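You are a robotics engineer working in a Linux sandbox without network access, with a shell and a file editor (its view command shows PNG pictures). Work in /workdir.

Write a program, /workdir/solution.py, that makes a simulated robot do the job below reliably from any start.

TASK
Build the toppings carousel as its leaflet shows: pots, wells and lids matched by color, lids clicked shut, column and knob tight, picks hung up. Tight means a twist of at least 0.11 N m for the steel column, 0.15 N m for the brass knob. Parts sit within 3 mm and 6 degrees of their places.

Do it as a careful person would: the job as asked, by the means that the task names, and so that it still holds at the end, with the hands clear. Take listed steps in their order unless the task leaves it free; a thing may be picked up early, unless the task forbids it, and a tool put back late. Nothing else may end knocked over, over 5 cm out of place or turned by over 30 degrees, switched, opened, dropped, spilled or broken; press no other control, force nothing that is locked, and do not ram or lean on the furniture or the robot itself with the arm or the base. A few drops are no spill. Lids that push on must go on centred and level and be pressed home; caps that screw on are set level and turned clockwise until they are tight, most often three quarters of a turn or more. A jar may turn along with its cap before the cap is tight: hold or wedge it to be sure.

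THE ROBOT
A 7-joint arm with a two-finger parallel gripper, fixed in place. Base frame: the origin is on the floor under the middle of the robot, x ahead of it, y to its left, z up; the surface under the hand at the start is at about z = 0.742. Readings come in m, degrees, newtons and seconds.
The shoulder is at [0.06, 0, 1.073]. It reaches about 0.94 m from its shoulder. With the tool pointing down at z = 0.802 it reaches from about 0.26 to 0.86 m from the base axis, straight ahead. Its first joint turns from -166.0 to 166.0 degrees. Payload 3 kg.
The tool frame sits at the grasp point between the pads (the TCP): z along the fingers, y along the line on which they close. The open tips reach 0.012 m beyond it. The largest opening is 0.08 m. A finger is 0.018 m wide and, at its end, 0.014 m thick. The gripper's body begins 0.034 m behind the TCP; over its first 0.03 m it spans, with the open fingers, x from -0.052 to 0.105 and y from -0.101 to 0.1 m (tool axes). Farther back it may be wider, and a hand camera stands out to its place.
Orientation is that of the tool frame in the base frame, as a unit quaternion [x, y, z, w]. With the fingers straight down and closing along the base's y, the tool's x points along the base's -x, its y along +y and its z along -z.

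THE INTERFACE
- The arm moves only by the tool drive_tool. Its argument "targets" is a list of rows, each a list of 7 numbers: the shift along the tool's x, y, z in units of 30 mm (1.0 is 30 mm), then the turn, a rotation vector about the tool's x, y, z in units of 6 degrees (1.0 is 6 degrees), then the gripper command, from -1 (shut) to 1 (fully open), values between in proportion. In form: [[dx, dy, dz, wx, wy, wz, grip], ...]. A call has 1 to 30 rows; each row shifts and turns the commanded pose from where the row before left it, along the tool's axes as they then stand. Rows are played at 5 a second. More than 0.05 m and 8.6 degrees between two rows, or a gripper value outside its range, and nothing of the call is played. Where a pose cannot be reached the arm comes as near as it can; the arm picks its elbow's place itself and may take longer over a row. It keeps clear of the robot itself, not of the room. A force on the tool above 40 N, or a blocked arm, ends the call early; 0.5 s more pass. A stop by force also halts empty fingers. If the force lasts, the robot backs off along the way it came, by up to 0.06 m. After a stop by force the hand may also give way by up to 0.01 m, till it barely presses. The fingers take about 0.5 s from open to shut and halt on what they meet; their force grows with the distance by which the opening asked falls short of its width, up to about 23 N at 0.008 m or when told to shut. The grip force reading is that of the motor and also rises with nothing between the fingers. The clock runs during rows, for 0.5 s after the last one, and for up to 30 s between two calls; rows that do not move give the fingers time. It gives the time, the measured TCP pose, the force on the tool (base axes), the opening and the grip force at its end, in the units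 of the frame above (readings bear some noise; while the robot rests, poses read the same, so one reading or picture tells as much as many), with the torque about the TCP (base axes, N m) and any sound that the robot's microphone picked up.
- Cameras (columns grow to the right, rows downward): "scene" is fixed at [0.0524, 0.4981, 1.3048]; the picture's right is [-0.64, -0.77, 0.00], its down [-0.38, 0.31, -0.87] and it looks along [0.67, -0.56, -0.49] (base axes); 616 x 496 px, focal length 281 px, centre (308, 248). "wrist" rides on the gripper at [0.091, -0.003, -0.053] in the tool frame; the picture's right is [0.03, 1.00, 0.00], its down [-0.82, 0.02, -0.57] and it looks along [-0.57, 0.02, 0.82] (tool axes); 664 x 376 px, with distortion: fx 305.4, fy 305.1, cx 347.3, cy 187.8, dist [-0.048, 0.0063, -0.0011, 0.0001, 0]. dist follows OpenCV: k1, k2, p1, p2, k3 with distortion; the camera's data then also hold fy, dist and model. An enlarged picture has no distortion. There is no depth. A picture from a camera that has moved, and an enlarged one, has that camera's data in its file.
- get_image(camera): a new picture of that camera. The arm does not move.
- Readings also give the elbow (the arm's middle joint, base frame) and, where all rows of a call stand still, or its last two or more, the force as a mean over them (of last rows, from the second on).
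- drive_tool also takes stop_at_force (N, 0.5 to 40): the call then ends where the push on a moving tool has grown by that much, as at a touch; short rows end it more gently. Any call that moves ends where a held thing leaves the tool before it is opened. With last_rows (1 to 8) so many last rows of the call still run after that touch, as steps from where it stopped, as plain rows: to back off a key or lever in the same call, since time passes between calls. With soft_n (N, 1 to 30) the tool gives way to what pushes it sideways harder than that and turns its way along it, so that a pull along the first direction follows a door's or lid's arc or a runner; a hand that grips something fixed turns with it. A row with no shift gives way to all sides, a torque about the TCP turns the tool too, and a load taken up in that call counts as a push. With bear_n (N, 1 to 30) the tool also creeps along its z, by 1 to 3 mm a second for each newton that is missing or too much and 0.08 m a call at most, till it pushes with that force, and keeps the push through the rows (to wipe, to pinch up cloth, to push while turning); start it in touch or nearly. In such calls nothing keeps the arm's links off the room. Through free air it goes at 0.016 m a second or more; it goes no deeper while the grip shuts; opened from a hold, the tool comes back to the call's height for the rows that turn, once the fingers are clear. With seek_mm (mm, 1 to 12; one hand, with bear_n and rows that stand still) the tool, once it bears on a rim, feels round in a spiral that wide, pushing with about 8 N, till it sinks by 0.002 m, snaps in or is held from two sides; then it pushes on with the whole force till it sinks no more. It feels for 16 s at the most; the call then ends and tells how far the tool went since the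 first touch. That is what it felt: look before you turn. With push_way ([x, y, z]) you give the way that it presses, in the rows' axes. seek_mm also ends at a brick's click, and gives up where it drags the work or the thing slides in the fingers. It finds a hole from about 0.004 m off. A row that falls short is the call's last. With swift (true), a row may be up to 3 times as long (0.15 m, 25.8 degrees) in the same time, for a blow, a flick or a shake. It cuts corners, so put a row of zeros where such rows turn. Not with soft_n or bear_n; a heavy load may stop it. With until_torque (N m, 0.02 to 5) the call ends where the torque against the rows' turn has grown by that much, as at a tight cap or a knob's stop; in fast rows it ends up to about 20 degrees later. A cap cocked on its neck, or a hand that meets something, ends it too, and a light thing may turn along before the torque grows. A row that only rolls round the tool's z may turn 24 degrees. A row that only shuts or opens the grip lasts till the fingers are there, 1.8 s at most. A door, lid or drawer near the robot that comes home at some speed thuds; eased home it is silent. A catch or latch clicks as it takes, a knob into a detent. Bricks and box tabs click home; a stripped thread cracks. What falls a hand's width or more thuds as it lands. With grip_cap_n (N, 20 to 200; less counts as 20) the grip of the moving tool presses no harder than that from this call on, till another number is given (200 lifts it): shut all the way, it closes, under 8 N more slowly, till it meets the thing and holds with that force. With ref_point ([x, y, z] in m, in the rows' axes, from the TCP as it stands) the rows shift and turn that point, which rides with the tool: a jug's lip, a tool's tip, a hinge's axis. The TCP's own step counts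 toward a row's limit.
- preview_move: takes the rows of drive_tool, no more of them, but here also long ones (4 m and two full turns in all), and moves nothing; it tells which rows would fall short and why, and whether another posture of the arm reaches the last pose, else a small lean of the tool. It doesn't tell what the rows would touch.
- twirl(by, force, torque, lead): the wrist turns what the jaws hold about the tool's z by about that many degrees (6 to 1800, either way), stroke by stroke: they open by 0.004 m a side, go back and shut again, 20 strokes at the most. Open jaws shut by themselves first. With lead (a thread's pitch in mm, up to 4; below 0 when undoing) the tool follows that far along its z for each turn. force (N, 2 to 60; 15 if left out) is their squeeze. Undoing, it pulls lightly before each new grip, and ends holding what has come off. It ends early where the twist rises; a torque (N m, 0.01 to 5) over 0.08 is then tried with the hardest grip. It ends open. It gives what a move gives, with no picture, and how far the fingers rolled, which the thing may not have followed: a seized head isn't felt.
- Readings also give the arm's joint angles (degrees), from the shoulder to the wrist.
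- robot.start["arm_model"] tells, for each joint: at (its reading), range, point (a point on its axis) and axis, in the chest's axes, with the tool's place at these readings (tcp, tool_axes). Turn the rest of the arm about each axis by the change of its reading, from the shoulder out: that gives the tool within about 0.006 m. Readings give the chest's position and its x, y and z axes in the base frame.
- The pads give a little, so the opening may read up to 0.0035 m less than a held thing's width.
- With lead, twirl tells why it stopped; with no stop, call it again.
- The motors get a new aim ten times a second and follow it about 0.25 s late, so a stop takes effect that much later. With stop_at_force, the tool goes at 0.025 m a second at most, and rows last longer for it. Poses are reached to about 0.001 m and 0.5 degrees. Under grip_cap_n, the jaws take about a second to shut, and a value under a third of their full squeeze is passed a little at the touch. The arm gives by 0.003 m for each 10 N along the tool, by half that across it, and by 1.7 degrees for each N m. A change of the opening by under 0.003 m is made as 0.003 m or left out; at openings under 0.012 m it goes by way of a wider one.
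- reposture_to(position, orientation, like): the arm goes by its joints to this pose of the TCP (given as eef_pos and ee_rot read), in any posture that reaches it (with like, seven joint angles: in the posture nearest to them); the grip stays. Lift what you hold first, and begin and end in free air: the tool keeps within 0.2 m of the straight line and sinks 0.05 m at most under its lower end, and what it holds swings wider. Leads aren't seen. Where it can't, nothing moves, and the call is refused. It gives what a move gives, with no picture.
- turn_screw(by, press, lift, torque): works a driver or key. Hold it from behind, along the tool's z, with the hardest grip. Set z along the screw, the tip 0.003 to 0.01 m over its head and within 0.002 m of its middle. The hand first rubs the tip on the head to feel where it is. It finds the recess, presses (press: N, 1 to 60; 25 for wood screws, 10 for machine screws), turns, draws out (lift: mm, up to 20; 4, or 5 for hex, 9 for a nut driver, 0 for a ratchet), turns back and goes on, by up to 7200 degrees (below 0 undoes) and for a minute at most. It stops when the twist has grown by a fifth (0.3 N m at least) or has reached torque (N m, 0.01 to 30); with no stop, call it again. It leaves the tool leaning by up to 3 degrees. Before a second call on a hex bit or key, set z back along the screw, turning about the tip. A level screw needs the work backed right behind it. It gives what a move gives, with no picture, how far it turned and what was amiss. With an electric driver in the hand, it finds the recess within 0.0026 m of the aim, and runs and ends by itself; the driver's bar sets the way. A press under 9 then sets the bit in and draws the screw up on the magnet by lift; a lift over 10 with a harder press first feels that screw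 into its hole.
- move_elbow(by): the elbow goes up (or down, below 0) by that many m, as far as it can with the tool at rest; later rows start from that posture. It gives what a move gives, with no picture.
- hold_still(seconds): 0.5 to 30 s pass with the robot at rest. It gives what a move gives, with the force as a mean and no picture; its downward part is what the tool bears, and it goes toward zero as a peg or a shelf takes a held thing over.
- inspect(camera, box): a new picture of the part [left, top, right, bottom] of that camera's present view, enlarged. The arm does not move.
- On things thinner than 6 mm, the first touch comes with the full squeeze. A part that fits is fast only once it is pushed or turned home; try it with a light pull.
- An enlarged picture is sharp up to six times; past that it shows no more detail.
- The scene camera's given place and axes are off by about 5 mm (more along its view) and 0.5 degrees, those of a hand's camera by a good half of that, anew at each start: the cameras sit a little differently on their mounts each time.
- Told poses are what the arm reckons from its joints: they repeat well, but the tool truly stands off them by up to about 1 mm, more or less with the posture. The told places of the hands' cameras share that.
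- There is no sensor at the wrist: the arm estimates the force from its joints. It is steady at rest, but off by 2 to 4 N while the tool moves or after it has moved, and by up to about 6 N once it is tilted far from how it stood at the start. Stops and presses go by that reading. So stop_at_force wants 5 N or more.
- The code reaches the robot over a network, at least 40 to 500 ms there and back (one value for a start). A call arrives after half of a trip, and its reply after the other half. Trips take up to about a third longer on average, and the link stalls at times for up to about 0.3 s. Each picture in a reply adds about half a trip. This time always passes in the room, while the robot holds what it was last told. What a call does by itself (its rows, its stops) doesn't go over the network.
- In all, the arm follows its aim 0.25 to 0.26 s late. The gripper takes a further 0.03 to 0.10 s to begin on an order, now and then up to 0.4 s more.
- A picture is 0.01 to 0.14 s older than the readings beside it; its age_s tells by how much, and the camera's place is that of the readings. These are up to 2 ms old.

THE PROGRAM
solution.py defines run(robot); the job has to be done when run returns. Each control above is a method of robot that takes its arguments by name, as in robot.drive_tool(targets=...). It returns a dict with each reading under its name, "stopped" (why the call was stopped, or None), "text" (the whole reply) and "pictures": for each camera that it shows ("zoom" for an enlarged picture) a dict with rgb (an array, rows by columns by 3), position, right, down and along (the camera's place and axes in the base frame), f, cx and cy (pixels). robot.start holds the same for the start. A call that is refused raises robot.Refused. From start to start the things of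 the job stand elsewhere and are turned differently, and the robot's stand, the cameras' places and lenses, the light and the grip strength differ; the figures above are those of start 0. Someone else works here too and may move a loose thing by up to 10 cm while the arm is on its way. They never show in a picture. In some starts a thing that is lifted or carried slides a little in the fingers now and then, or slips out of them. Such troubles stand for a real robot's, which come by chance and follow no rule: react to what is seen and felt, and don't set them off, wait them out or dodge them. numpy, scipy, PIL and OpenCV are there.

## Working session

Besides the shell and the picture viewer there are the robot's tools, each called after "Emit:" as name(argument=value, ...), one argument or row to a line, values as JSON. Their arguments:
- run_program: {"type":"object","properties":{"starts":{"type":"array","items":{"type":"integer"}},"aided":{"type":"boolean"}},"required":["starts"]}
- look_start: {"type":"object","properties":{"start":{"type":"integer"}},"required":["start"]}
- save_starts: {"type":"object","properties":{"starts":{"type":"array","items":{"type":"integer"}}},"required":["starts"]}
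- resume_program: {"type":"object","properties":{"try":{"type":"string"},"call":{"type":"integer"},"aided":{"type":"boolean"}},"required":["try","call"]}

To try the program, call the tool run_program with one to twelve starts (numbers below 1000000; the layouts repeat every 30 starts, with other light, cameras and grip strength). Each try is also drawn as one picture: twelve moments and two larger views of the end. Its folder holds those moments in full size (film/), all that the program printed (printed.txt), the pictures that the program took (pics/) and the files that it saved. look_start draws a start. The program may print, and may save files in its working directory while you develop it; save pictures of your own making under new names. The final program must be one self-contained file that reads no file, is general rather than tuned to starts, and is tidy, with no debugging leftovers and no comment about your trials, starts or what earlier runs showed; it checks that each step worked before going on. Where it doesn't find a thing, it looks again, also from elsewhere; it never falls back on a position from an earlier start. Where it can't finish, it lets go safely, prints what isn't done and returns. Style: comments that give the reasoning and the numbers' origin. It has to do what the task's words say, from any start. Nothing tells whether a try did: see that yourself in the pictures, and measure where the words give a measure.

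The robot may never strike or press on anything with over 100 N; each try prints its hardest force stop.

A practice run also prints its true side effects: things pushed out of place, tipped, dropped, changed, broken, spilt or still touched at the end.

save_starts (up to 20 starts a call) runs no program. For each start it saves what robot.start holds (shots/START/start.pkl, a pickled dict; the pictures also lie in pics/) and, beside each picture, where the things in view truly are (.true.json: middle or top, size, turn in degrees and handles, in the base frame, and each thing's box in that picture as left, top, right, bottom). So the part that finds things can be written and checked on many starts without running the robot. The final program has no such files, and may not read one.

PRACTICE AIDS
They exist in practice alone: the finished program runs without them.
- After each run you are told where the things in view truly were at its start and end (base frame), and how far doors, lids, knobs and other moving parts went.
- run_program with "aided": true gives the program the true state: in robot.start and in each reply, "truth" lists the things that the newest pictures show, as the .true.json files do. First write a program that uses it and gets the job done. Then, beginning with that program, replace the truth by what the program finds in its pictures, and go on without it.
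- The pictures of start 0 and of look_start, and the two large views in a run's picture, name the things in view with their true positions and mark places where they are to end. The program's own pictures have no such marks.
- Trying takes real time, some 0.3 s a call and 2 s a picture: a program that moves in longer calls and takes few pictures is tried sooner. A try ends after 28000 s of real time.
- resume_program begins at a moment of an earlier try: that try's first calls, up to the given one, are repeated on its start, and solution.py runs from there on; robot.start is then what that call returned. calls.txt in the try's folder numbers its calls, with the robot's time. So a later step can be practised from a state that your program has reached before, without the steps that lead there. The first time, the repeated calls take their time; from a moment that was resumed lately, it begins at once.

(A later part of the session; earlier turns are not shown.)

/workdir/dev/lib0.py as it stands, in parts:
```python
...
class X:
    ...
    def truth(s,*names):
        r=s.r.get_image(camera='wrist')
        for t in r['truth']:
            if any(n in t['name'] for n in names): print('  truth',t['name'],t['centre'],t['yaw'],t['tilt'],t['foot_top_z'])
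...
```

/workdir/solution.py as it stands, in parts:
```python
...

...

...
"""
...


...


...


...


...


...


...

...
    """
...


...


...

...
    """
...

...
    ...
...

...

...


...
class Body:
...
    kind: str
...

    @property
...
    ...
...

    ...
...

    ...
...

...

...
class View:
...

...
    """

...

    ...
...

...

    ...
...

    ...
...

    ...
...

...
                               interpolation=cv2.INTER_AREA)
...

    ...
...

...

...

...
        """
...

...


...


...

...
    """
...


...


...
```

View /tmp/a.png

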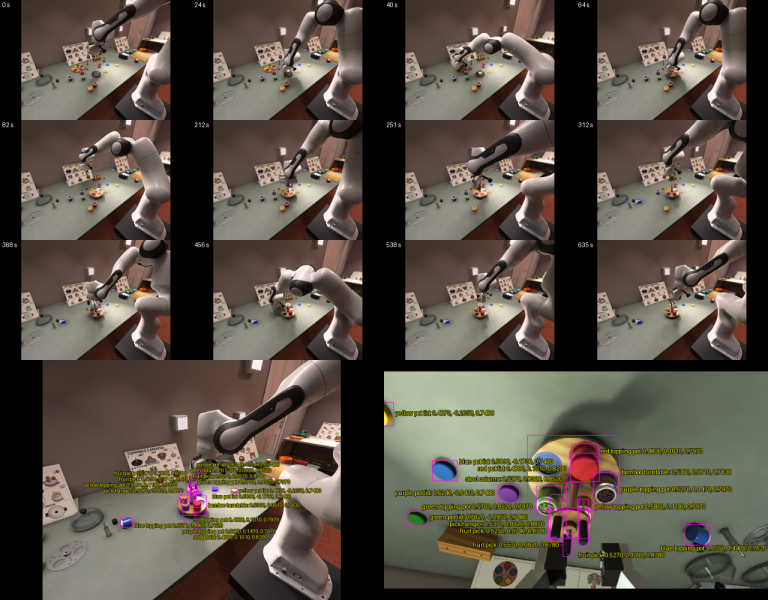

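```bash
mkdir -p /workdir/src && cd /workdir && cat > src/p1_shapes.py <<'E'
"""Builds the toppings carousel in the order of its leaflet.

The leaflet's steps: base, brass ring, turntable, column, pots, lids, hanger, knob, picks.

Every part is round, so one method finds them all: the part's outline is laid over the hand
camera's picture and moved till its edges match. Each part is measured before it is gripped,
in the fingers, and in its place. A height map of the table decides from which side the hand
comes and how high it travels. Lengths are in m and angles in degrees, unless marked.
"""
from dataclasses import dataclass, replace
from functools import cached_property

import cv2
import numpy as np
from scipy import ndimage
from scipy.spatial.transform import Rotation

MM = 0.001
UP = np.array([0.0, 0.0, 1.0])
SHOULDER = np.array([0.06, 0.0, 0.0])  # foot of the first joint's axis (robot's data)
TABLE_ABOUT = 0.742                    # task text; the true height is measured at each start


class Trouble(Exception):
    """A step did not work out; the job looks again and tries anew."""


# ---------------------------------------------------------------- geometry

def turned(vector):
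    """Rotation matrix for a rotation vector in degrees."""
    return cv2.Rodrigues(np.radians(np.asarray(vector, float)))[0]


def turn_of(matrix):
    """Rotation vector, in degrees, of a rotation matrix."""
    return Rotation.from_matrix(matrix).as_rotvec(degrees=True)


def heading(angle):
    return np.array([np.cos(np.radians(angle)), np.sin(np.radians(angle)), 0.0])


def angle_of(vector):
    return float(np.degrees(np.arctan2(vector[1], vector[0])))


def wrapped(angle, middle=0.0):
    return (angle - middle + 180) % 360 - 180 + middle


def bearing(point):
    """Direction of a point as seen from the shoulder."""
    return angle_of(point - SHOULDER)


def apart(a, b=SHOULDER):
    """Level distance between two points."""
    return float(np.hypot(a[0] - b[0], a[1] - b[1]))


def at_height(point, z):
    return np.array([point[0], point[1], z])


def grid(reach, step):
    """Level shifts that fill a circle."""
    ticks = np.arange(-int(reach / step), int(reach / step) + 1) * step
    x, y = (a.ravel() for a in np.meshgrid(ticks, ticks))
    return np.c_[x, y, 0 * x][np.hypot(x, y) <= reach]


def attitude(yaw, lean=0.0):
    """Tool axes with the camera facing `yaw` and the jaws closing on a level line.

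    With `lean` above 0 the fingers point ahead of straight down, and the camera sinks.
    """
    return turned(UP * yaw) @ turned([0, -lean, 0]) @ np.diag([-1.0, 1.0, -1.0])


def yaw_of(axes):
    return angle_of(axes[:, 1]) - 90


def righting(axis):
    """The shortest turn that brings `axis` upright."""
    return Rotation.align_vectors([UP], [axis])[0].as_matrix()


# ---------------------------------------------------------------- the kit

class Shape:
    """A round part: an outline of (radius, height) corners in mm, spun about its axis.

    The outline runs outwards along the bottom, up the side and inwards along the top. A
    corner with a third entry is a crease, which shows even where it is no silhouette.
    `marks` are circles off the axis (offset, radius, height, far half only), `count` of each.
    """
    CELL = 0.25 * MM

    def __init__(self, outline, marks=(), count=1):
        self.corners = np.array([corner[:2] for corner in outline]) * MM
        self.radius, self.height = self.corners.max(0)
        self.count = count
        self.offset = marks[0][0] * MM if marks else 0.0
        ahead = np.roll(self.corners, -1, 0) - self.corners
        normals = np.c_[ahead[:, 1], -ahead[:, 0]] / np.linalg.norm(ahead, axis=1)[:, None]
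        rows = []
        for k, (r, z) in enumerate(self.corners):
            if r > 0:
                convex = normals[k - 1] @ ahead[k] < 0
                rows.append(self._circle(UP * z, r, normals[k - 1], normals[k],
                                         convex, len(outline[k]) > 2))
        for offset, r, z, far_only in marks:
            for k in range(count):
                middle = (heading(360 * k / count) * offset + UP * z) * MM
                face = (0, 1 if z else -1)
                rows.append(self._circle(middle, r * MM, face, (-1, 0) if far_only else face,
                                         False, True))
        self.circles = np.vstack(rows)
        self.walls = np.array([(r, z) for (r, low), (dr, dz) in zip(self.corners, ahead)
                               if r > 0 and dr == 0 and dz > 4 * MM
                               for z in np.arange(low + MM, low + dz, 2 * MM)])
        # The inside, shrunk by 0.5 mm so that an edge is not hidden by its own faces.
        cells = np.round(self.corners / self.CELL).astype(np.int32) + [0, 4]
        solid = cv2.fillPoly(np.zeros(cells.max(0)[::-1] + 4, np.uint8), [cells], 1)
        self.solid = cv2.erode(solid, np.ones((5, 5), np.uint8)) > 0

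    @staticmethod
    def _circle(middle, r, face_a, face_b, convex, crease):
        """Rows of point, tangent, both faces' normals and two flags, about 2 mm apart."""
        angles = np.linspace(0, 2 * np.pi, int(np.clip(np.pi * r / MM, 14, 64)), endpoint=False)
        out = np.c_[np.cos(angles), np.sin(angles), 0 * angles]
        return np.c_[middle + r * out, np.cross(UP, out), face_a[0] * out + face_a[1] * UP,
                     face_b[0] * out + face_b[1] * UP, np.tile([convex, crease], (len(out), 1))]

    def edges(self, eye):
        """Points and tangents of the edges that face an eye, all in the part's own axes."""
        rows = self.circles
        sight = eye - rows[:, :3]
        a, b = (sight * rows[:, 6:9]).sum(1) > 0, (sight * rows[:, 9:12]).sum(1) > 0
        rows = rows[((a != b) & (rows[:, 12] > 0)) | (a & b & (rows[:, 13] > 0))]
        away = np.hypot(eye[0], eye[1])
        r, z = np.tile(self.walls[self.walls[:, 0] < 0.8 * away], (2, 1)).T
        side = np.arctan2(eye[1], eye[0]) + np.arccos(r / away) * np.repeat([1, -1], len(r) // 2)
        return (np.vstack([rows[:, :3], np.c_[r * np.cos(side), r * np.sin(side), z]]),
                np.vstack([rows[:, 3:6], np.tile(UP, (len(r), 1))]))

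    def holds(self, points):
        """Which points lie inside."""
        r = (np.hypot(points[..., 0], points[..., 1]) / self.CELL).astype(int)
        z = (points[..., 2] / self.CELL + 4.5).astype(int)
        return self.solid[z.clip(0, len(self.solid) - 1), r.clip(0, self.solid.shape[1] - 1)]


# Measured in close pictures from several sides, for a kit whose turntable is 180 mm wide.
# Kits differ by one common factor, which is measured at each start.
SHAPES = {
    "base": Shape([(0, 0), (58, 0), (58, 10.5), (53.5, 16), (6, 16), (6, 59.3, 1), (5.3, 60),
                   (2.9, 60), (2.9, 69.2), (2.1, 70, 1), (0, 70)]),
    "ring": Shape([(7.1, 0, 1), (19.4, 0), (19.9, 0.6), (19.9, 11.4, 1), (19.4, 12),
                   (7.1, 12, 1)]),
    "turntable": Shape([(6.3, 0), (90, 0), (90, 13.4, 1), (89.5, 13.8), (14, 13.8, 1),
                        (14, 31, 1), (13.5, 31.5), (6.5, 31.5, 1)],
                       marks=[(60, 27.1, 13.8, False), (60, 22.3, 13.8, True)], count=5),
    "column": Shape([(0, 0), (12, 0, 1), (12, 3), (9, 8), (9, 84.5, 1), (8.2, 85.5), (2.9, 85.5),
                     (2.9, 110.2), (2.1, 111), (0, 111)]),
    "pot": Shape([(0, 0), (21.4, 0), (22, 0.6, 1), (22, 41.3), (19, 42.4, 1), (19, 49.3),
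                  (18.3, 50), (16.3, 50, 1), (16.3, 44), (0, 44)]),
    "lid": Shape([(19.3, 0, 1), (22.5, 0, 1), (22.5, 10.8, 1), (20.6, 13, 1), (0, 13), (0, 8),
                  (19.3, 8)]),
    "hanger": Shape([(3.5, 0, 1), (31, 0, 1), (31, 5.5, 1), (30.5, 6), (10.3, 6, 1),
                     (10.3, 15.5, 1), (9.8, 16), (4, 16), (3.5, 15.4, 1)],
                    marks=[(22, 3, 6, False), (22, 3, 0, False)], count=3),
    "knob": Shape([(0, 0), (11.5, 0, 1), (11.5, 21, 1), (8.6, 24, 1), (0, 24)]),
    "pick": Shape([(0, 0), (0.6, 0), (1.5, 6), (1.5, 50), (6, 50), (6, 82), (4.3, 85), (0, 85)]),
}
HUES = {"red": 357, "blue": 218, "green": 125, "yellow": 47, "purple": 278}  # as pictured


@dataclass(frozen=True, eq=False)
class Body:
    """A shape in its place: `foot` is the middle of its underside."""
    kind: str
    foot: np.ndarray
    axes: np.ndarray
    scale: float

    @property
    def shape(self):
        return SHAPES[self.kind]

    @property
    def radius(self):
        return self.shape.radius * self.scale

    @property
    def height(self):
        return self.shape.height * self.scale

    @property
    def bulk(self):
        """Radius of the ball round it."""
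        return float(np.hypot(self.radius, self.height / 2))

    @property
    def axis(self):
        return self.axes[:, 2]

    @property
    def middle(self):
        return self.foot + self.axis * self.height / 2

    @property
    def tilt(self):
        return float(np.degrees(np.arccos(np.clip(self.axis[2], -1, 1))))

    @property
    def span(self):
        """Its lowest and highest z."""
        r, z = self.shape.corners.T * self.scale
        along, across = self.foot[2] + z * self.axis[2], r * np.hypot(*self.axis[:2])
        return (along - across).min(), (along + across).max()

    def world(self, points):
        return self.foot + self.scale * points @ self.axes.T

    def local(self, points):
        return (points - self.foot) @ self.axes / self.scale

    def up(self, millimetres):
        """The point on its axis at that height of its outline."""
        return self.world(UP * millimetres * MM)

    def mark(self, k, millimetres):
        """The middle of its k-th well or hole, at that height of its outline."""
        return self.world(heading(360 * k / self.shape.count) * self.shape.offset
                          + UP * millimetres * MM)

    def shifted(self, shift):
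        return replace(self, foot=self.foot + shift)

    def spun(self, angle):
        return replace(self, axes=self.axes @ turned(UP * angle))

    def swung(self, turn, pivot):
        return replace(self, foot=pivot + turn @ (self.foot - pivot), axes=turn @ self.axes)

    def resting(self, z):
        return self.shifted(UP * (z - self.span[0]))

    def in_frame(self, origin, axes):
        return replace(self, foot=axes.T @ (self.foot - origin), axes=axes.T @ self.axes)

    def from_frame(self, origin, axes):
        return replace(self, foot=origin + axes @ self.foot, axes=axes @ self.axes)
E
cat > src/p2_vision.py <<'E'


# ---------------------------------------------------------------- seeing

class View:
    """A picture without distortion, with the camera's place and the fingers' at the time.

    `mount` (shift and turn in the camera's axes) corrects the told place. All views share
    the one array, so older pictures gain from the calibration too.
    """

    def __init__(self, picture, mount, hand):
        self.rgb = np.asarray(picture["rgb"], np.uint8)
        self.told = np.asarray(picture["position"], float)
        self.told_axes = np.c_[picture["right"], picture["down"], picture["along"]]
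        self.f = picture["f"]
        self.centre = np.array([picture["cx"], picture["cy"]]) - 0.5
        self.mount, self.hand = mount, hand
        self.fields = {}

    @property
    def eye(self):
        return self.told + self.told_axes @ self.mount[:3]

    def project(self, points, change=0.0):
        mount = self.mount + change
        q = ((points - self.told) @ self.told_axes - mount[:3]) @ turned(mount[3:])
        return self.centre + self.f * q[..., :2] / np.maximum(q[..., 2:], 1e-3)

    def within(self, uv, border=3):
        return ((uv > border) & (uv < np.array(self.rgb.shape[1::-1]) - 1 - border)).all(-1)

    def pixel(self, point):
        """Size of a pixel at that point."""
        return max((point - self.told) @ self.told_axes[:, 2], 0.02) / self.f

    def read(self, layer, points):
        """A layer's values where the points show; zero outside the picture."""
        uv = self.project(points)
        inside = self.within(uv, 1)
        cells = ((uv + 0.5) * np.divide(layer.shape[1::-1], self.rgb.shape[1::-1]))
        cells = (cells * inside[..., None]).astype(int)
        return layer[cells[..., 1], cells[..., 0]] * inside

    @cached_property
    def soft(self):
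        """Square roots, so that edges in the shade count about as much as those in the light."""
        return cv2.GaussianBlur(np.sqrt(self.rgb.astype(np.float32) + 8), (0, 0), 0.9)

    @staticmethod
    def slopes(image):
        """Squared slope per pixel as a complex number, its angle twice the slope's direction."""
        slope = cv2.Sobel(image, cv2.CV_32F, 1, 0) + 1j * cv2.Sobel(image, cv2.CV_32F, 0, 1)
        return (slope * slope).sum(2) / 64

    @cached_property
    def grain(self):
        """The slope that mere noise gives: most of any picture is plain surface."""
        return float(np.sqrt(np.percentile(abs(self.slopes(self.soft))[::3, ::3], 35))) + 0.005

    def field(self, shrink):
        """Edge directions of the picture made smaller, of length 1 on any clear edge."""
        if shrink not in self.fields:
            image = cv2.resize(self.soft, None, fx=1 / shrink, fy=1 / shrink,
                               interpolation=cv2.INTER_AREA)
            slopes = self.slopes(image)
            self.fields[shrink] = slopes / (abs(slopes) + (0.1 + 1.5 * self.grain) ** 2)
        return self.fields[shrink]

    def behind_fingers(self, points):
        tcp, axes, width = self.hand
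        eye = (self.eye - tcp) @ axes
        ray = (points - self.eye) @ axes + 1e-9
        hidden = np.zeros(len(points), bool)
        for box in finger_boxes(width):
            cuts = (box[:, None] - eye) / ray
            enter, leave = cuts.min(0).max(1), cuts.max(0).min(1)
            hidden |= (enter < leave) & (enter < 1) & (leave > 0)
        return hidden

    def edges(self, body, others=()):
        """The body's edge points that nothing hides (own axes), their pixels and normals."""
        local, tangents = body.shape.edges(body.local(self.eye))
        points = body.world(local)
        sight = self.eye - points
        sight /= np.linalg.norm(sight, axis=1)[:, None]
        shown = ~self.behind_fingers(points)
        for other in (body, *others):
            along = ((other.middle - points) * sight).sum(1)
            miss = np.linalg.norm(points + sight * along[:, None] - other.middle, axis=1)
            near = shown & (miss < other.bulk)
            if near.any():
                steps = along[near, None] + np.arange(-other.bulk, other.bulk, 1.5 * MM)
                ray = points[near, None] + sight[near, None] * steps[..., None]
                shown[near] = ~(other.shape.holds(other.local(ray)) & (steps > MM)).any(1)
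        uv = self.project(points[shown])
        way = self.project(body.world(local + 1e-4 * tangents)[shown]) - uv
        way /= np.linalg.norm(way, axis=1)[:, None] + 1e-12
        return local[shown], uv, np.c_[-way[:, 1], way[:, 0]]

    def likeness(self, body, shifts, step, others=()):
        """For each shift, how well the body's edges run along the picture's (-1 to 1)."""
        local, _, normals = self.edges(body, others)
        if len(local) < 12:
            return np.zeros(len(shifts))
        some = slice(None, None, 1 + len(local) // 160)
        field = self.field(max(1, round(step / self.pixel(body.middle))))
        found = self.read(field, body.world(local[some]) + shifts[:, None])
        return (found * (normals[some, 0] - 1j * normals[some, 1]) ** 2).real.mean(1)

    def match(self, body, others, reach):
        """Looks across each of the body's edges, up to `reach`, for an edge in the picture.

        Gives the points (own axes), the pixels found, the normals, and weights (0: none).
        """
        local, uv, normals = self.edges(body, others)
        keep = self.within(uv)
        local, uv, normals = local[keep], uv[keep], normals[keep]
        if not len(uv):
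            return local, uv, normals, np.zeros(0)
        reach = max(reach / self.pixel(body.middle), 1.5)
        steps = np.arange(-int(2 * reach) - 3, int(2 * reach) + 4) / 2
        line = uv[:, None] + normals[:, None] * steps[:, None]
        beside = 1.5 * np.c_[normals[:, 1], -normals[:, 0]][:, None]
        left, right = (cv2.remap(self.soft, (line + side).astype(np.float32), None,
                                 cv2.INTER_CUBIC, borderMode=cv2.BORDER_REPLICATE)
                       for side in (beside, -beside))
        across = np.linalg.norm((left + right)[:, 4:] - (left + right)[:, :-4], axis=2) / 4
        along = np.linalg.norm(left - right, axis=2)[:, 3:-3] / 3
        before, slope, after, steps = across[:, :-2], across[:, 1:-1], across[:, 2:], steps[3:-3]
        least = 0.03 + 1.5 * self.grain
        peaks = (slope >= before) & (slope > after) & (slope > least) & (along < 0.5 * slope)
        best = (peaks * np.sqrt(slope) * np.exp(-(steps / reach) ** 2)).argmax(1)
        pick = np.arange(len(uv)), best
        bend = np.minimum(before + after - 2 * slope, -1e-9)
        offset = steps[best] + np.clip((before - after) / bend / 4, -0.5, 0.5)[pick]
        weight = peaks[pick] * np.minimum(slope[pick] / (4 * least), 1)
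        return local, uv + normals * offset[:, None], normals, weight

    def support(self, body, others=()):
        """The share of the body's edges that the picture shows within 0.45 mm."""
        weight = self.match(body, others, 0.45 * MM)[3]
        return float((weight > 0).sum() / max(len(weight), 30))


def nudged(body, change):
    """The body shifted (0-2), turned about its middle (3-5) and grown (6)."""
    grown = replace(body, scale=body.scale * (1 + change[6]))
    return grown.swung(turned(change[3:6]), body.middle).shifted(change[:3])


def fit(views, body, others=(), shift=(4, 4, 0.5), tilt=0.0, size=0.0, mount=False,
        reaches=(2, 1.2, 0.7, 0.5)):
    """Moves the body till its edges lie on those in the views, by robust least squares.

    `shift` (mm), `tilt` and `size` say how far it may be off (0: not at all); `reaches` (mm)
    how far to look for edges in each round. With `mount`, the camera's seat is fitted too.
    """
    spin = 10.0 if body.shape.count > 1 or 20 < body.tilt < 160 else 0.0
    doubt = np.r_[np.array(shift) * MM, tilt, tilt, spin, size,
                  np.repeat([4 * MM, 0.3], 3) * mount]  # the seat's error: task text
    units = np.diag(doubt)[doubt > 0]
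    amounts = np.zeros(len(units))
    seat = views[0].mount.copy()
    for reach in reaches:
        now = nudged(body, amounts @ units)
        matches = [view.match(now, others, reach * MM) for view in views]
        # An edge is good to 0.7 pixels or 0.15 mm; neighbours err alike, so six count as one.
        noises = [max(0.7, 0.15 * MM / view.pixel(now.middle)) for view in views]
        weight = np.concatenate([match[3] for match in matches]) / 6

        def misses(amounts):
            change = amounts @ units
            moved, off = nudged(body, change), seat + change[7:] - views[0].mount
            return np.concatenate([
                ((view.project(moved.world(local), off) - found) * normals).sum(1) / noise
                for view, noise, (local, found, normals, _) in zip(views, noises, matches)])

        miss, probes = misses(amounts), np.eye(len(units))
        slope = np.array([misses(amounts + 1e-3 * probe) - miss for probe in probes]).T / 1e-3
        step = np.zeros(len(units))
        for _ in range(6):
            trust = weight / (1 + ((miss + slope @ step) / (2.5 * reach)) ** 2)
            step = -np.linalg.solve(slope.T * trust @ slope + probes,
                                    slope.T * trust @ miss + amounts)
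        amounts = amounts + step
        views[0].mount[:] = seat + (amounts @ units)[7:]
    return nudged(body, amounts @ units)


def snap(view, bodies, reach, others=(), step=1.2 * MM):
    """Of these bodies, each slid about by up to `reach`, the one most like the picture."""
    shifts = grid(reach, step)
    scores = np.array([view.likeness(body, shifts, step, others) for body in bodies])
    which, where = np.unravel_index(scores.argmax(), scores.shape)
    return bodies[which].shifted(shifts[where])


def spins(body, step=1.5 * MM):
    """The body in all turns about its axis that put its wells or holes `step` apart."""
    if body.shape.count == 1:
        return [body]
    half = 180 / body.shape.count
    return [body.spun(a) for a in np.arange(-half, half, np.degrees(step / body.shape.offset))]
E
cat > src/p4_arm.py <<'E'


# ---------------------------------------------------------------- the arm

TIP = 12 * MM    # the fingertips' reach beyond the TCP (robot's data)
PALM = 34 * MM   # from the TCP back to the gripper's body (robot's data)
WIDEST = 0.08


def finger_boxes(width):
    """Pads and shanks as boxes (two opposite corners) in the tool's axes."""
    pad = np.array([[-9, 0, -7], [9, 14, 12]]) * MM
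    shank = np.array([[-10, 7, -17], [10, 21, -7]]) * MM
    root = np.array([[-11, 11, -34], [11, 27, -17]]) * MM
    return [(box + [0, width / 2, 0]) * [1, side, 1]
            for box in (pad, shank, root) for side in (1, -1)]


class Chain:
    """The arm's joints, to tell beforehand whether a pose is within comfortable reach."""

    def __init__(self, start):
        model, chest = start["arm_model"], np.array(start["chest axes"])
        self.at, self.range = np.array(model["at"]), np.array(model["range"])
        self.points = start["chest position"] + np.array(model["point"]) @ chest
        self.axes = np.array(model["axis"]) @ chest
        self.tcp = np.array(start["eef_pos"])
        self.tool = Rotation.from_quat(start["ee_rot"]).as_matrix()

    def forward(self, angles):
        turn, shift, points, axes = np.eye(3), np.zeros(3), [], []
        for point, axis, angle in zip(self.points, self.axes, angles - self.at):
            points.append(turn @ point + shift)
            axes.append(turn @ axis)
            turn = turn @ turned(axis * angle)
            shift = points[-1] - turn @ point
        return turn @ self.tcp + shift, turn @ self.tool, np.array(points), np.array(axes)

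    def posture(self, tcp, axes):
        """Joint angles for a pose, with the elbow up; None where there are none."""
        way = bearing(tcp)
        roll = wrapped(way - yaw_of(axes), self.range[6].mean())
        angles = np.array([way, 25, 0, 115, 0, 40, roll])
        free = [0, 1, 3, 4, 5, 6]
        for _ in range(16):
            place, tool, points, hinges = self.forward(angles)
            miss = np.r_[tcp - place, cv2.Rodrigues(axes @ tool.T)[0].ravel()]
            if abs(miss).max() < 5e-4:
                # The arm is longest with its elbow at 27 degrees; 39 leaves 4 mm to spare.
                spare = np.minimum(angles - self.range[:, 0], self.range[:, 1] - angles)
                fits = angles[3] > 39 and (spare > [5, 5, 5, 4, 15, 6, 14]).all()
                return angles if fits else None
            slope = np.c_[np.cross(hinges, place - points), hinges][free]
            step = np.linalg.solve(slope @ slope.T + 1e-5 * np.eye(6), slope @ miss)
            angles[free] += np.degrees(step / max(1, abs(step).max() / 0.6))
        return None


class Arm:
    """Turns poses into the rows of drive_tool and keeps the newest readings."""

    def __init__(self, robot):
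        self.robot, self.chain = robot, Chain(robot.start)
        self.opening = robot.start["width"]
        self.heard = ""
        self.note(robot.start)
        self.lens = robot.start["pictures"]["wrist"]
        self.lens_at = self.axes.T @ (self.lens["position"] - self.tcp)
        self.lens_axes = self.axes.T @ np.c_[self.lens["right"], self.lens["down"],
                                             self.lens["along"]]
        self.mount = np.zeros(6)

    def note(self, reply, aim=None):
        """Takes in a reply. Rows count from the commanded pose, which is never told, so it is
        reckoned: the last aim, drawn a little toward the readings. Taking them in full would
        make the arm hunt, since its joints stick by up to 1 mm."""
        self.reply = reply
        self.tcp = np.array(reply["eef_pos"], float)
        self.axes = Rotation.from_quat(reply["ee_rot"]).as_matrix()
        self.width = reply["width"]
        self.heard += str(reply.get("heard") or "")
        self.aim = self.tcp, self.axes
        if aim and not reply["stopped"] and np.linalg.norm(aim[0] - self.tcp) < 4 * MM:
            self.aim = (aim[0] + 0.4 * (self.tcp - aim[0]),
                        aim[1] @ turned(0.4 * turn_of(aim[1].T @ self.axes)))
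        return reply["stopped"]

    def follow(self, poses, pace, **options):
        """Drives through poses, at most `pace` and 7.5 degrees a row. Gives why it stopped."""
        stations, (tcp, axes) = [], self.aim
        for goal, goal_axes in poses:
            turn = turn_of(axes.T @ goal_axes)
            count = int(max(np.linalg.norm(goal - tcp) / pace, np.linalg.norm(turn) / 7.5)) + 1
            stations += [(tcp + (goal - tcp) * k / count, axes @ turned(turn * k / count))
                         for k in range(1, count + 1)]
            tcp, axes = goal, goal_axes
        for first in range(0, len(stations), 30):
            rows, (tcp, axes) = [], self.aim
            for goal, goal_axes in stations[first:first + 30]:
                rows.append(np.r_[axes.T @ (goal - tcp) / 0.03, turn_of(axes.T @ goal_axes) / 6,
                                  2 * self.opening / WIDEST - 1].tolist())
                tcp, axes = goal, goal_axes
            if self.note(self.robot.drive_tool(targets=rows, **options), (tcp, axes)):
                break
        return self.reply["stopped"]

    def move(self, tcp, axes=None, pace=0.02, **options):
        return self.follow([(tcp, self.aim[1] if axes is None else axes)], pace, **options)

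    def stay(self, rows, **options):
        return self.follow([self.aim] * rows, 1.0, **options)

    def jaws(self, opening):
        self.opening = float(np.clip(opening, 0, WIDEST))
        self.stay(2)

    def view(self, point=None, radius=0.0):
        """The hand camera's whole picture, or an enlarged one of a ball round a point."""
        lens = self.lens
        size = np.array(np.shape(lens["rgb"])[1::-1])
        box = [0, 0, *size]
        if point is not None:
            q = ((point - self.tcp) @ self.axes - self.lens_at) @ self.lens_axes - self.mount[:3]
            depth = max(q[2], 0.02)
            slant = min(np.hypot(q[0], q[1]) / depth, 1.5)
            middle = ((lens["cx"], lens["cy"])
                      + lens["f"] * q[:2] / depth * (1 + lens.get("dist", [0])[0] * slant ** 2))
            half = max(lens["f"] * radius / depth * np.hypot(1, slant), 28)  # sharp to six times
            middle = np.clip(middle, 0, size)
            box = [*np.maximum(middle - half, 0), *np.minimum(middle + half, size)]
        reply = self.robot.inspect(camera="wrist", box=[int(edge) for edge in box])
        return View(reply["pictures"]["zoom"], self.mount, (self.tcp, self.axes, self.width))

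    def facing(self, point, axes, distance):
        """The TCP's place from which the camera has the point in its middle."""
        return point - axes @ (self.lens_at + distance * self.lens_axes[:, 2])
E
cat > dev/t_survey.py <<'E'

import pickle
def run(robot):
    a=Arm(robot); out={'start':{k:v for k,v in robot.start.items()}}; truth={}
    def add(T):
        for t in T: truth[t['name'],tuple(t['centre'])]=t
    add(robot.start['truth'])
    insp=robot.inspect
    class R:
        drive_tool=staticmethod(robot.drive_tool)
        @staticmethod
        def inspect(**k):
            r=insp(**k); add(r['truth']); R.pic=r['pictures']['zoom']; return r
    a.robot=R
    def shot(n,*k):
        v=a.view(*k); out[n]=dict(R.pic,hand=v.hand)
    def go(p,ax):
        w0,w1=bearing(a.tcp),bearing(p); y0=wrapped(yaw_of(a.axes)-w0,45)+w0; y1=wrapped(yaw_of(ax)-w1,45)+w1
        A=turned(-UP*y0)@a.axes; B=turned(-UP*y1)@ax
        P=[(at_height(SHOULDER+heading(w0+(w1-w0)*t)*(apart(a.tcp)*(1-t)+apart(p)*t),a.tcp[2]*(1-t)+p[2]*t),turned(UP*(y0+(y1-y0)*t))@A@turned(t*turn_of(A.T@B))) for t in (.25,.5,.75,1)]
        s=a.follow(P,.04)
        if s or a.chain.posture(p,ax) is None: print(s,a.chain.posture(p,ax),a.reply['joint angles'])
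    B=np.array(robot.start['truth'][0]['centre']); az=bearing(B)
    w=round(az/45)*45
    go(at_height(SHOULDER+heading(w)*.45,1.08),attitude(w,-10)); shot('first')
    for k,(y,l,d) in enumerate(((0,0,.24),(-90,0,.24),(0,-25,.22),(90,22,.28),(180,-25,.22),(180,0,.24))):
        ax=attitude(az+y,l); go(a.facing(B,ax,d),ax); a.stay(1); shot(f'cal{k}',B,.072)
    for k,(o,r,l,z) in enumerate(((-38,.38,-15,1.06),(0,.38,-15,1.06),(38,.38,-15,1.06),(36,.66,-10,1.02),(12,.66,-10,1.02),(-12,.66,-10,1.02),(-36,.66,-10,1.02))):
        go(at_height(SHOULDER+heading(az+o)*r,z),attitude(az+o,l)); shot(f'wide{k}')
    go(at_height(SHOULDER+heading(az)*.6,1.05),attitude(az,30)); shot('leaflet')
    c=robot.start['pictures']['scene']['position']
    if c[2]<1.35 and c[0]>.3:
        p=np.array([.5,0,1.1]); go(p,attitude(angle_of(c-p),60)); shot('cam')
    out['truth']=list(truth.values())
    pickle.dump(out,open('out.pkl','wb'))
E
cat src/p1* src/p2* src/p4* dev/t_survey.py > solution.py; python3 - <<'E'
import pickle,time
from solution import *
s=pickle.load(open('shots/0/start.pkl','rb')); c=Chain(s)
t=time.time()
for p,y,l in (([.7404,.194,.8996],16,0),([.85,0,.77],0,0),([.93,0,.77],180,-35),([.6,0,.77],90,-50),([.33,0,.76],0,0)): print(c.posture(np.array(p),attitude(y,l)))
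print(time.time()-t)
E
```

```text
[ 1.58966199e+01  3.85479012e+01  0.00000000e+00  8.79873732e+01
  3.48466533e-02  5.34247232e+01 -1.61397306e-01]
[-1.82306363e-02  7.21406565e+01  0.00000000e+00  4.69335954e+01
  3.17615214e-02  6.08880061e+01 -7.20698148e-02]
[-3.24875044e-04  7.72630557e+01  0.00000000e+00  5.10075824e+01
 -9.90170307e-02  1.67733397e+01 -1.79947923e+02]
[ 12.45585633  38.74700429   0.         114.70849276 -59.76180777
  59.90384786 -30.34580987]
None
0.006248950958251953
```

Emit:
run_program(
  starts=[37,47],
  aided=true,
)

```text
start 37: the program ran to its end; ended at 56 s after 37 calls; force stops 0; side effects: none; picture: runs/011_start37/film.png
truly, at the start (base frame, m): carousel base middle [0.568, 0.118, 0.773], turned 6.0 degrees; brass ring middle [0.336, -0.003, 0.745], turned 87.0 degrees; bamboo turntable middle [0.696, 0.43, 0.755], turned -53.0 degrees; pick hanger middle [0.413, 0.086, 0.747], turned 175.0 degrees; red topping pot middle [0.465, 0.472, 0.763], turned 144.0 degrees; blue topping pot middle [0.518, 0.443, 0.763], turned 153.0 degrees; green topping pot middle [0.344, 0.312, 0.763], turned -150.0 degrees; yellow topping pot middle [0.562, 0.288, 0.763], turned -72.0 degrees; purple topping pot middle [0.428, 0.286, 0.763], turned -99.0 degrees; fruit pick middle [0.729, 0.002, 0.786], turned -145.0 degrees; fruit pick middle [0.743, -0.039, 0.786], turned -13.0 degrees; fruit pick middle [0.757, -0.08, 0.786], turned -137.0 degrees; steel column middle [0.713, 0.093, 0.793], turned 123.0 degrees; brass knob middle [0.711, 0.252, 0.751], turned 134.0 degrees; red pot lid middle [0.632, -0.078, 0.745], turned 64.0 degrees; blue pot lid middle [0.762, -0.177, 0.745], turned 112.0 degrees
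truly, at the end (base frame, m): carousel base middle [0.568, 0.118, 0.773], turned 6.0 degrees; brass ring middle [0.336, -0.003, 0.745], turned 87.0 degrees; bamboo turntable middle [0.696, 0.43, 0.755], turned -53.0 degrees; pick hanger middle [0.413, 0.086, 0.747], turned 175.0 degrees; red topping pot middle [0.465, 0.472, 0.763], turned 144.0 degrees; blue topping pot middle [0.518, 0.443, 0.763], turned 153.0 degrees; green topping pot middle [0.344, 0.312, 0.763], turned -150.0 degrees; yellow topping pot middle [0.562, 0.288, 0.763], turned -72.0 degrees; purple topping pot middle [0.428, 0.286, 0.763], turned -99.0 degrees; fruit pick middle [0.729, 0.002, 0.786], turned -145.0 degrees; fruit pick middle [0.743, -0.039, 0.786], turned -13.0 degrees; fruit pick middle [0.757, -0.08, 0.786], turned -137.0 degrees; steel column middle [0.713, 0.093, 0.793], turned 123.0 degrees; brass knob middle [0.711, 0.252, 0.751], turned 134.0 degrees; red pot lid middle [0.632, -0.078, 0.745], turned 64.0 degrees; blue pot lid middle [0.762, -0.177, 0.745], turned 112.0 degrees
None None [-14.3, 5.9, 20.6, 151.3, -24.6, -2.0, -162.6]

start 47: the program crashed; ended at 0 s after 1 calls; force stops 0; side effects: none; picture: runs/011_start47/film.png
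truly, at the start (base frame, m): carousel base middle [0.538, 0.273, 0.772], turned -103.0 degrees; brass ring middle [0.624, 0.097, 0.742], turned -124.0 degrees; bamboo turntable middle [0.768, 0.498, 0.752], turned -92.0 degrees; pick hanger middle [0.576, -0.149, 0.744], turned 38.0 degrees; red topping pot middle [0.632, 0.399, 0.762], turned 88.0 degrees; blue topping pot middle [0.607, 0.617, 0.762], turned 68.0 degrees; green topping pot middle [0.491, 0.405, 0.762], turned 99.0 degrees; yellow topping pot middle [0.525, 0.494, 0.762], turned -12.0 degrees; purple topping pot middle [0.625, 0.535, 0.762], turned 98.0 degrees; fruit pick middle [0.837, 0.003, 0.786], turned -150.0 degrees; fruit pick middle [0.821, -0.041, 0.786], turned -157.0 degrees; fruit pick middle [0.805, -0.084, 0.786], turned 140.0 degrees; steel column middle [0.766, 0.287, 0.793], turned 141.0 degrees; brass knob middle [0.659, 0.273, 0.748], turned 72.0 degrees; red pot lid middle [0.689, 0.191, 0.742], turned 58.0 degrees; blue pot lid middle [0.333, 0.097, 0.742], turned -70.0 degrees
truly, at the end (base frame, m): carousel base middle [0.538, 0.273, 0.772], turned -103.0 degrees; brass ring middle [0.624, 0.097, 0.742], turned -124.0 degrees; bamboo turntable middle [0.768, 0.498, 0.752], turned -92.0 degrees; pick hanger middle [0.576, -0.149, 0.744], turned 38.0 degrees; red topping pot middle [0.632, 0.399, 0.762], turned 88.0 degrees; blue topping pot middle [0.607, 0.617, 0.762], turned 68.0 degrees; green topping pot middle [0.491, 0.405, 0.762], turned 99.0 degrees; yellow topping pot middle [0.525, 0.494, 0.762], turned -12.0 degrees; purple topping pot middle [0.625, 0.535, 0.762], turned 98.0 degrees; fruit pick middle [0.837, 0.003, 0.786], turned -150.0 degrees;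 fruit pick middle [0.821, -0.041, 0.786], turned -157.0 degrees; fruit pick middle [0.805, -0.084, 0.786], turned 140.0 degrees; steel column middle [0.766, 0.287, 0.793], turned 141.0 degrees; brass knob middle [0.659, 0.273, 0.748], turned 72.0 degrees; red pot lid middle [0.689, 0.191, 0.742], turned 58.0 degrees; blue pot lid middle [0.333, 0.097, 0.742], turned -70.0 degrees
Traceback (most recent call last):
  File "solution.py", line 621, in run
    go(at_height(SHOULDER+heading(w)*.45,1.08),attitude(w,-10)); shot('first')
    ~~^^^^^^^^^^^^^^^^^^^^^^^^^^^^^^^^^^^^^^^^^^^^^^^^^^^^^^^^^
  File "solution.py", line 617, in go
    s=a.follow(P,.04)
  File "solution.py", line 563, in follow
    if self.note(self.robot.drive_tool(targets=rows, **options), (tcp, axes)):
                 ~~~~~~~~~~~~~~~~~~~~~^^^^^^^^^^^^^^^^^^^^^^^^^
Refused: 1.005 is not a number from -1 to 1
```

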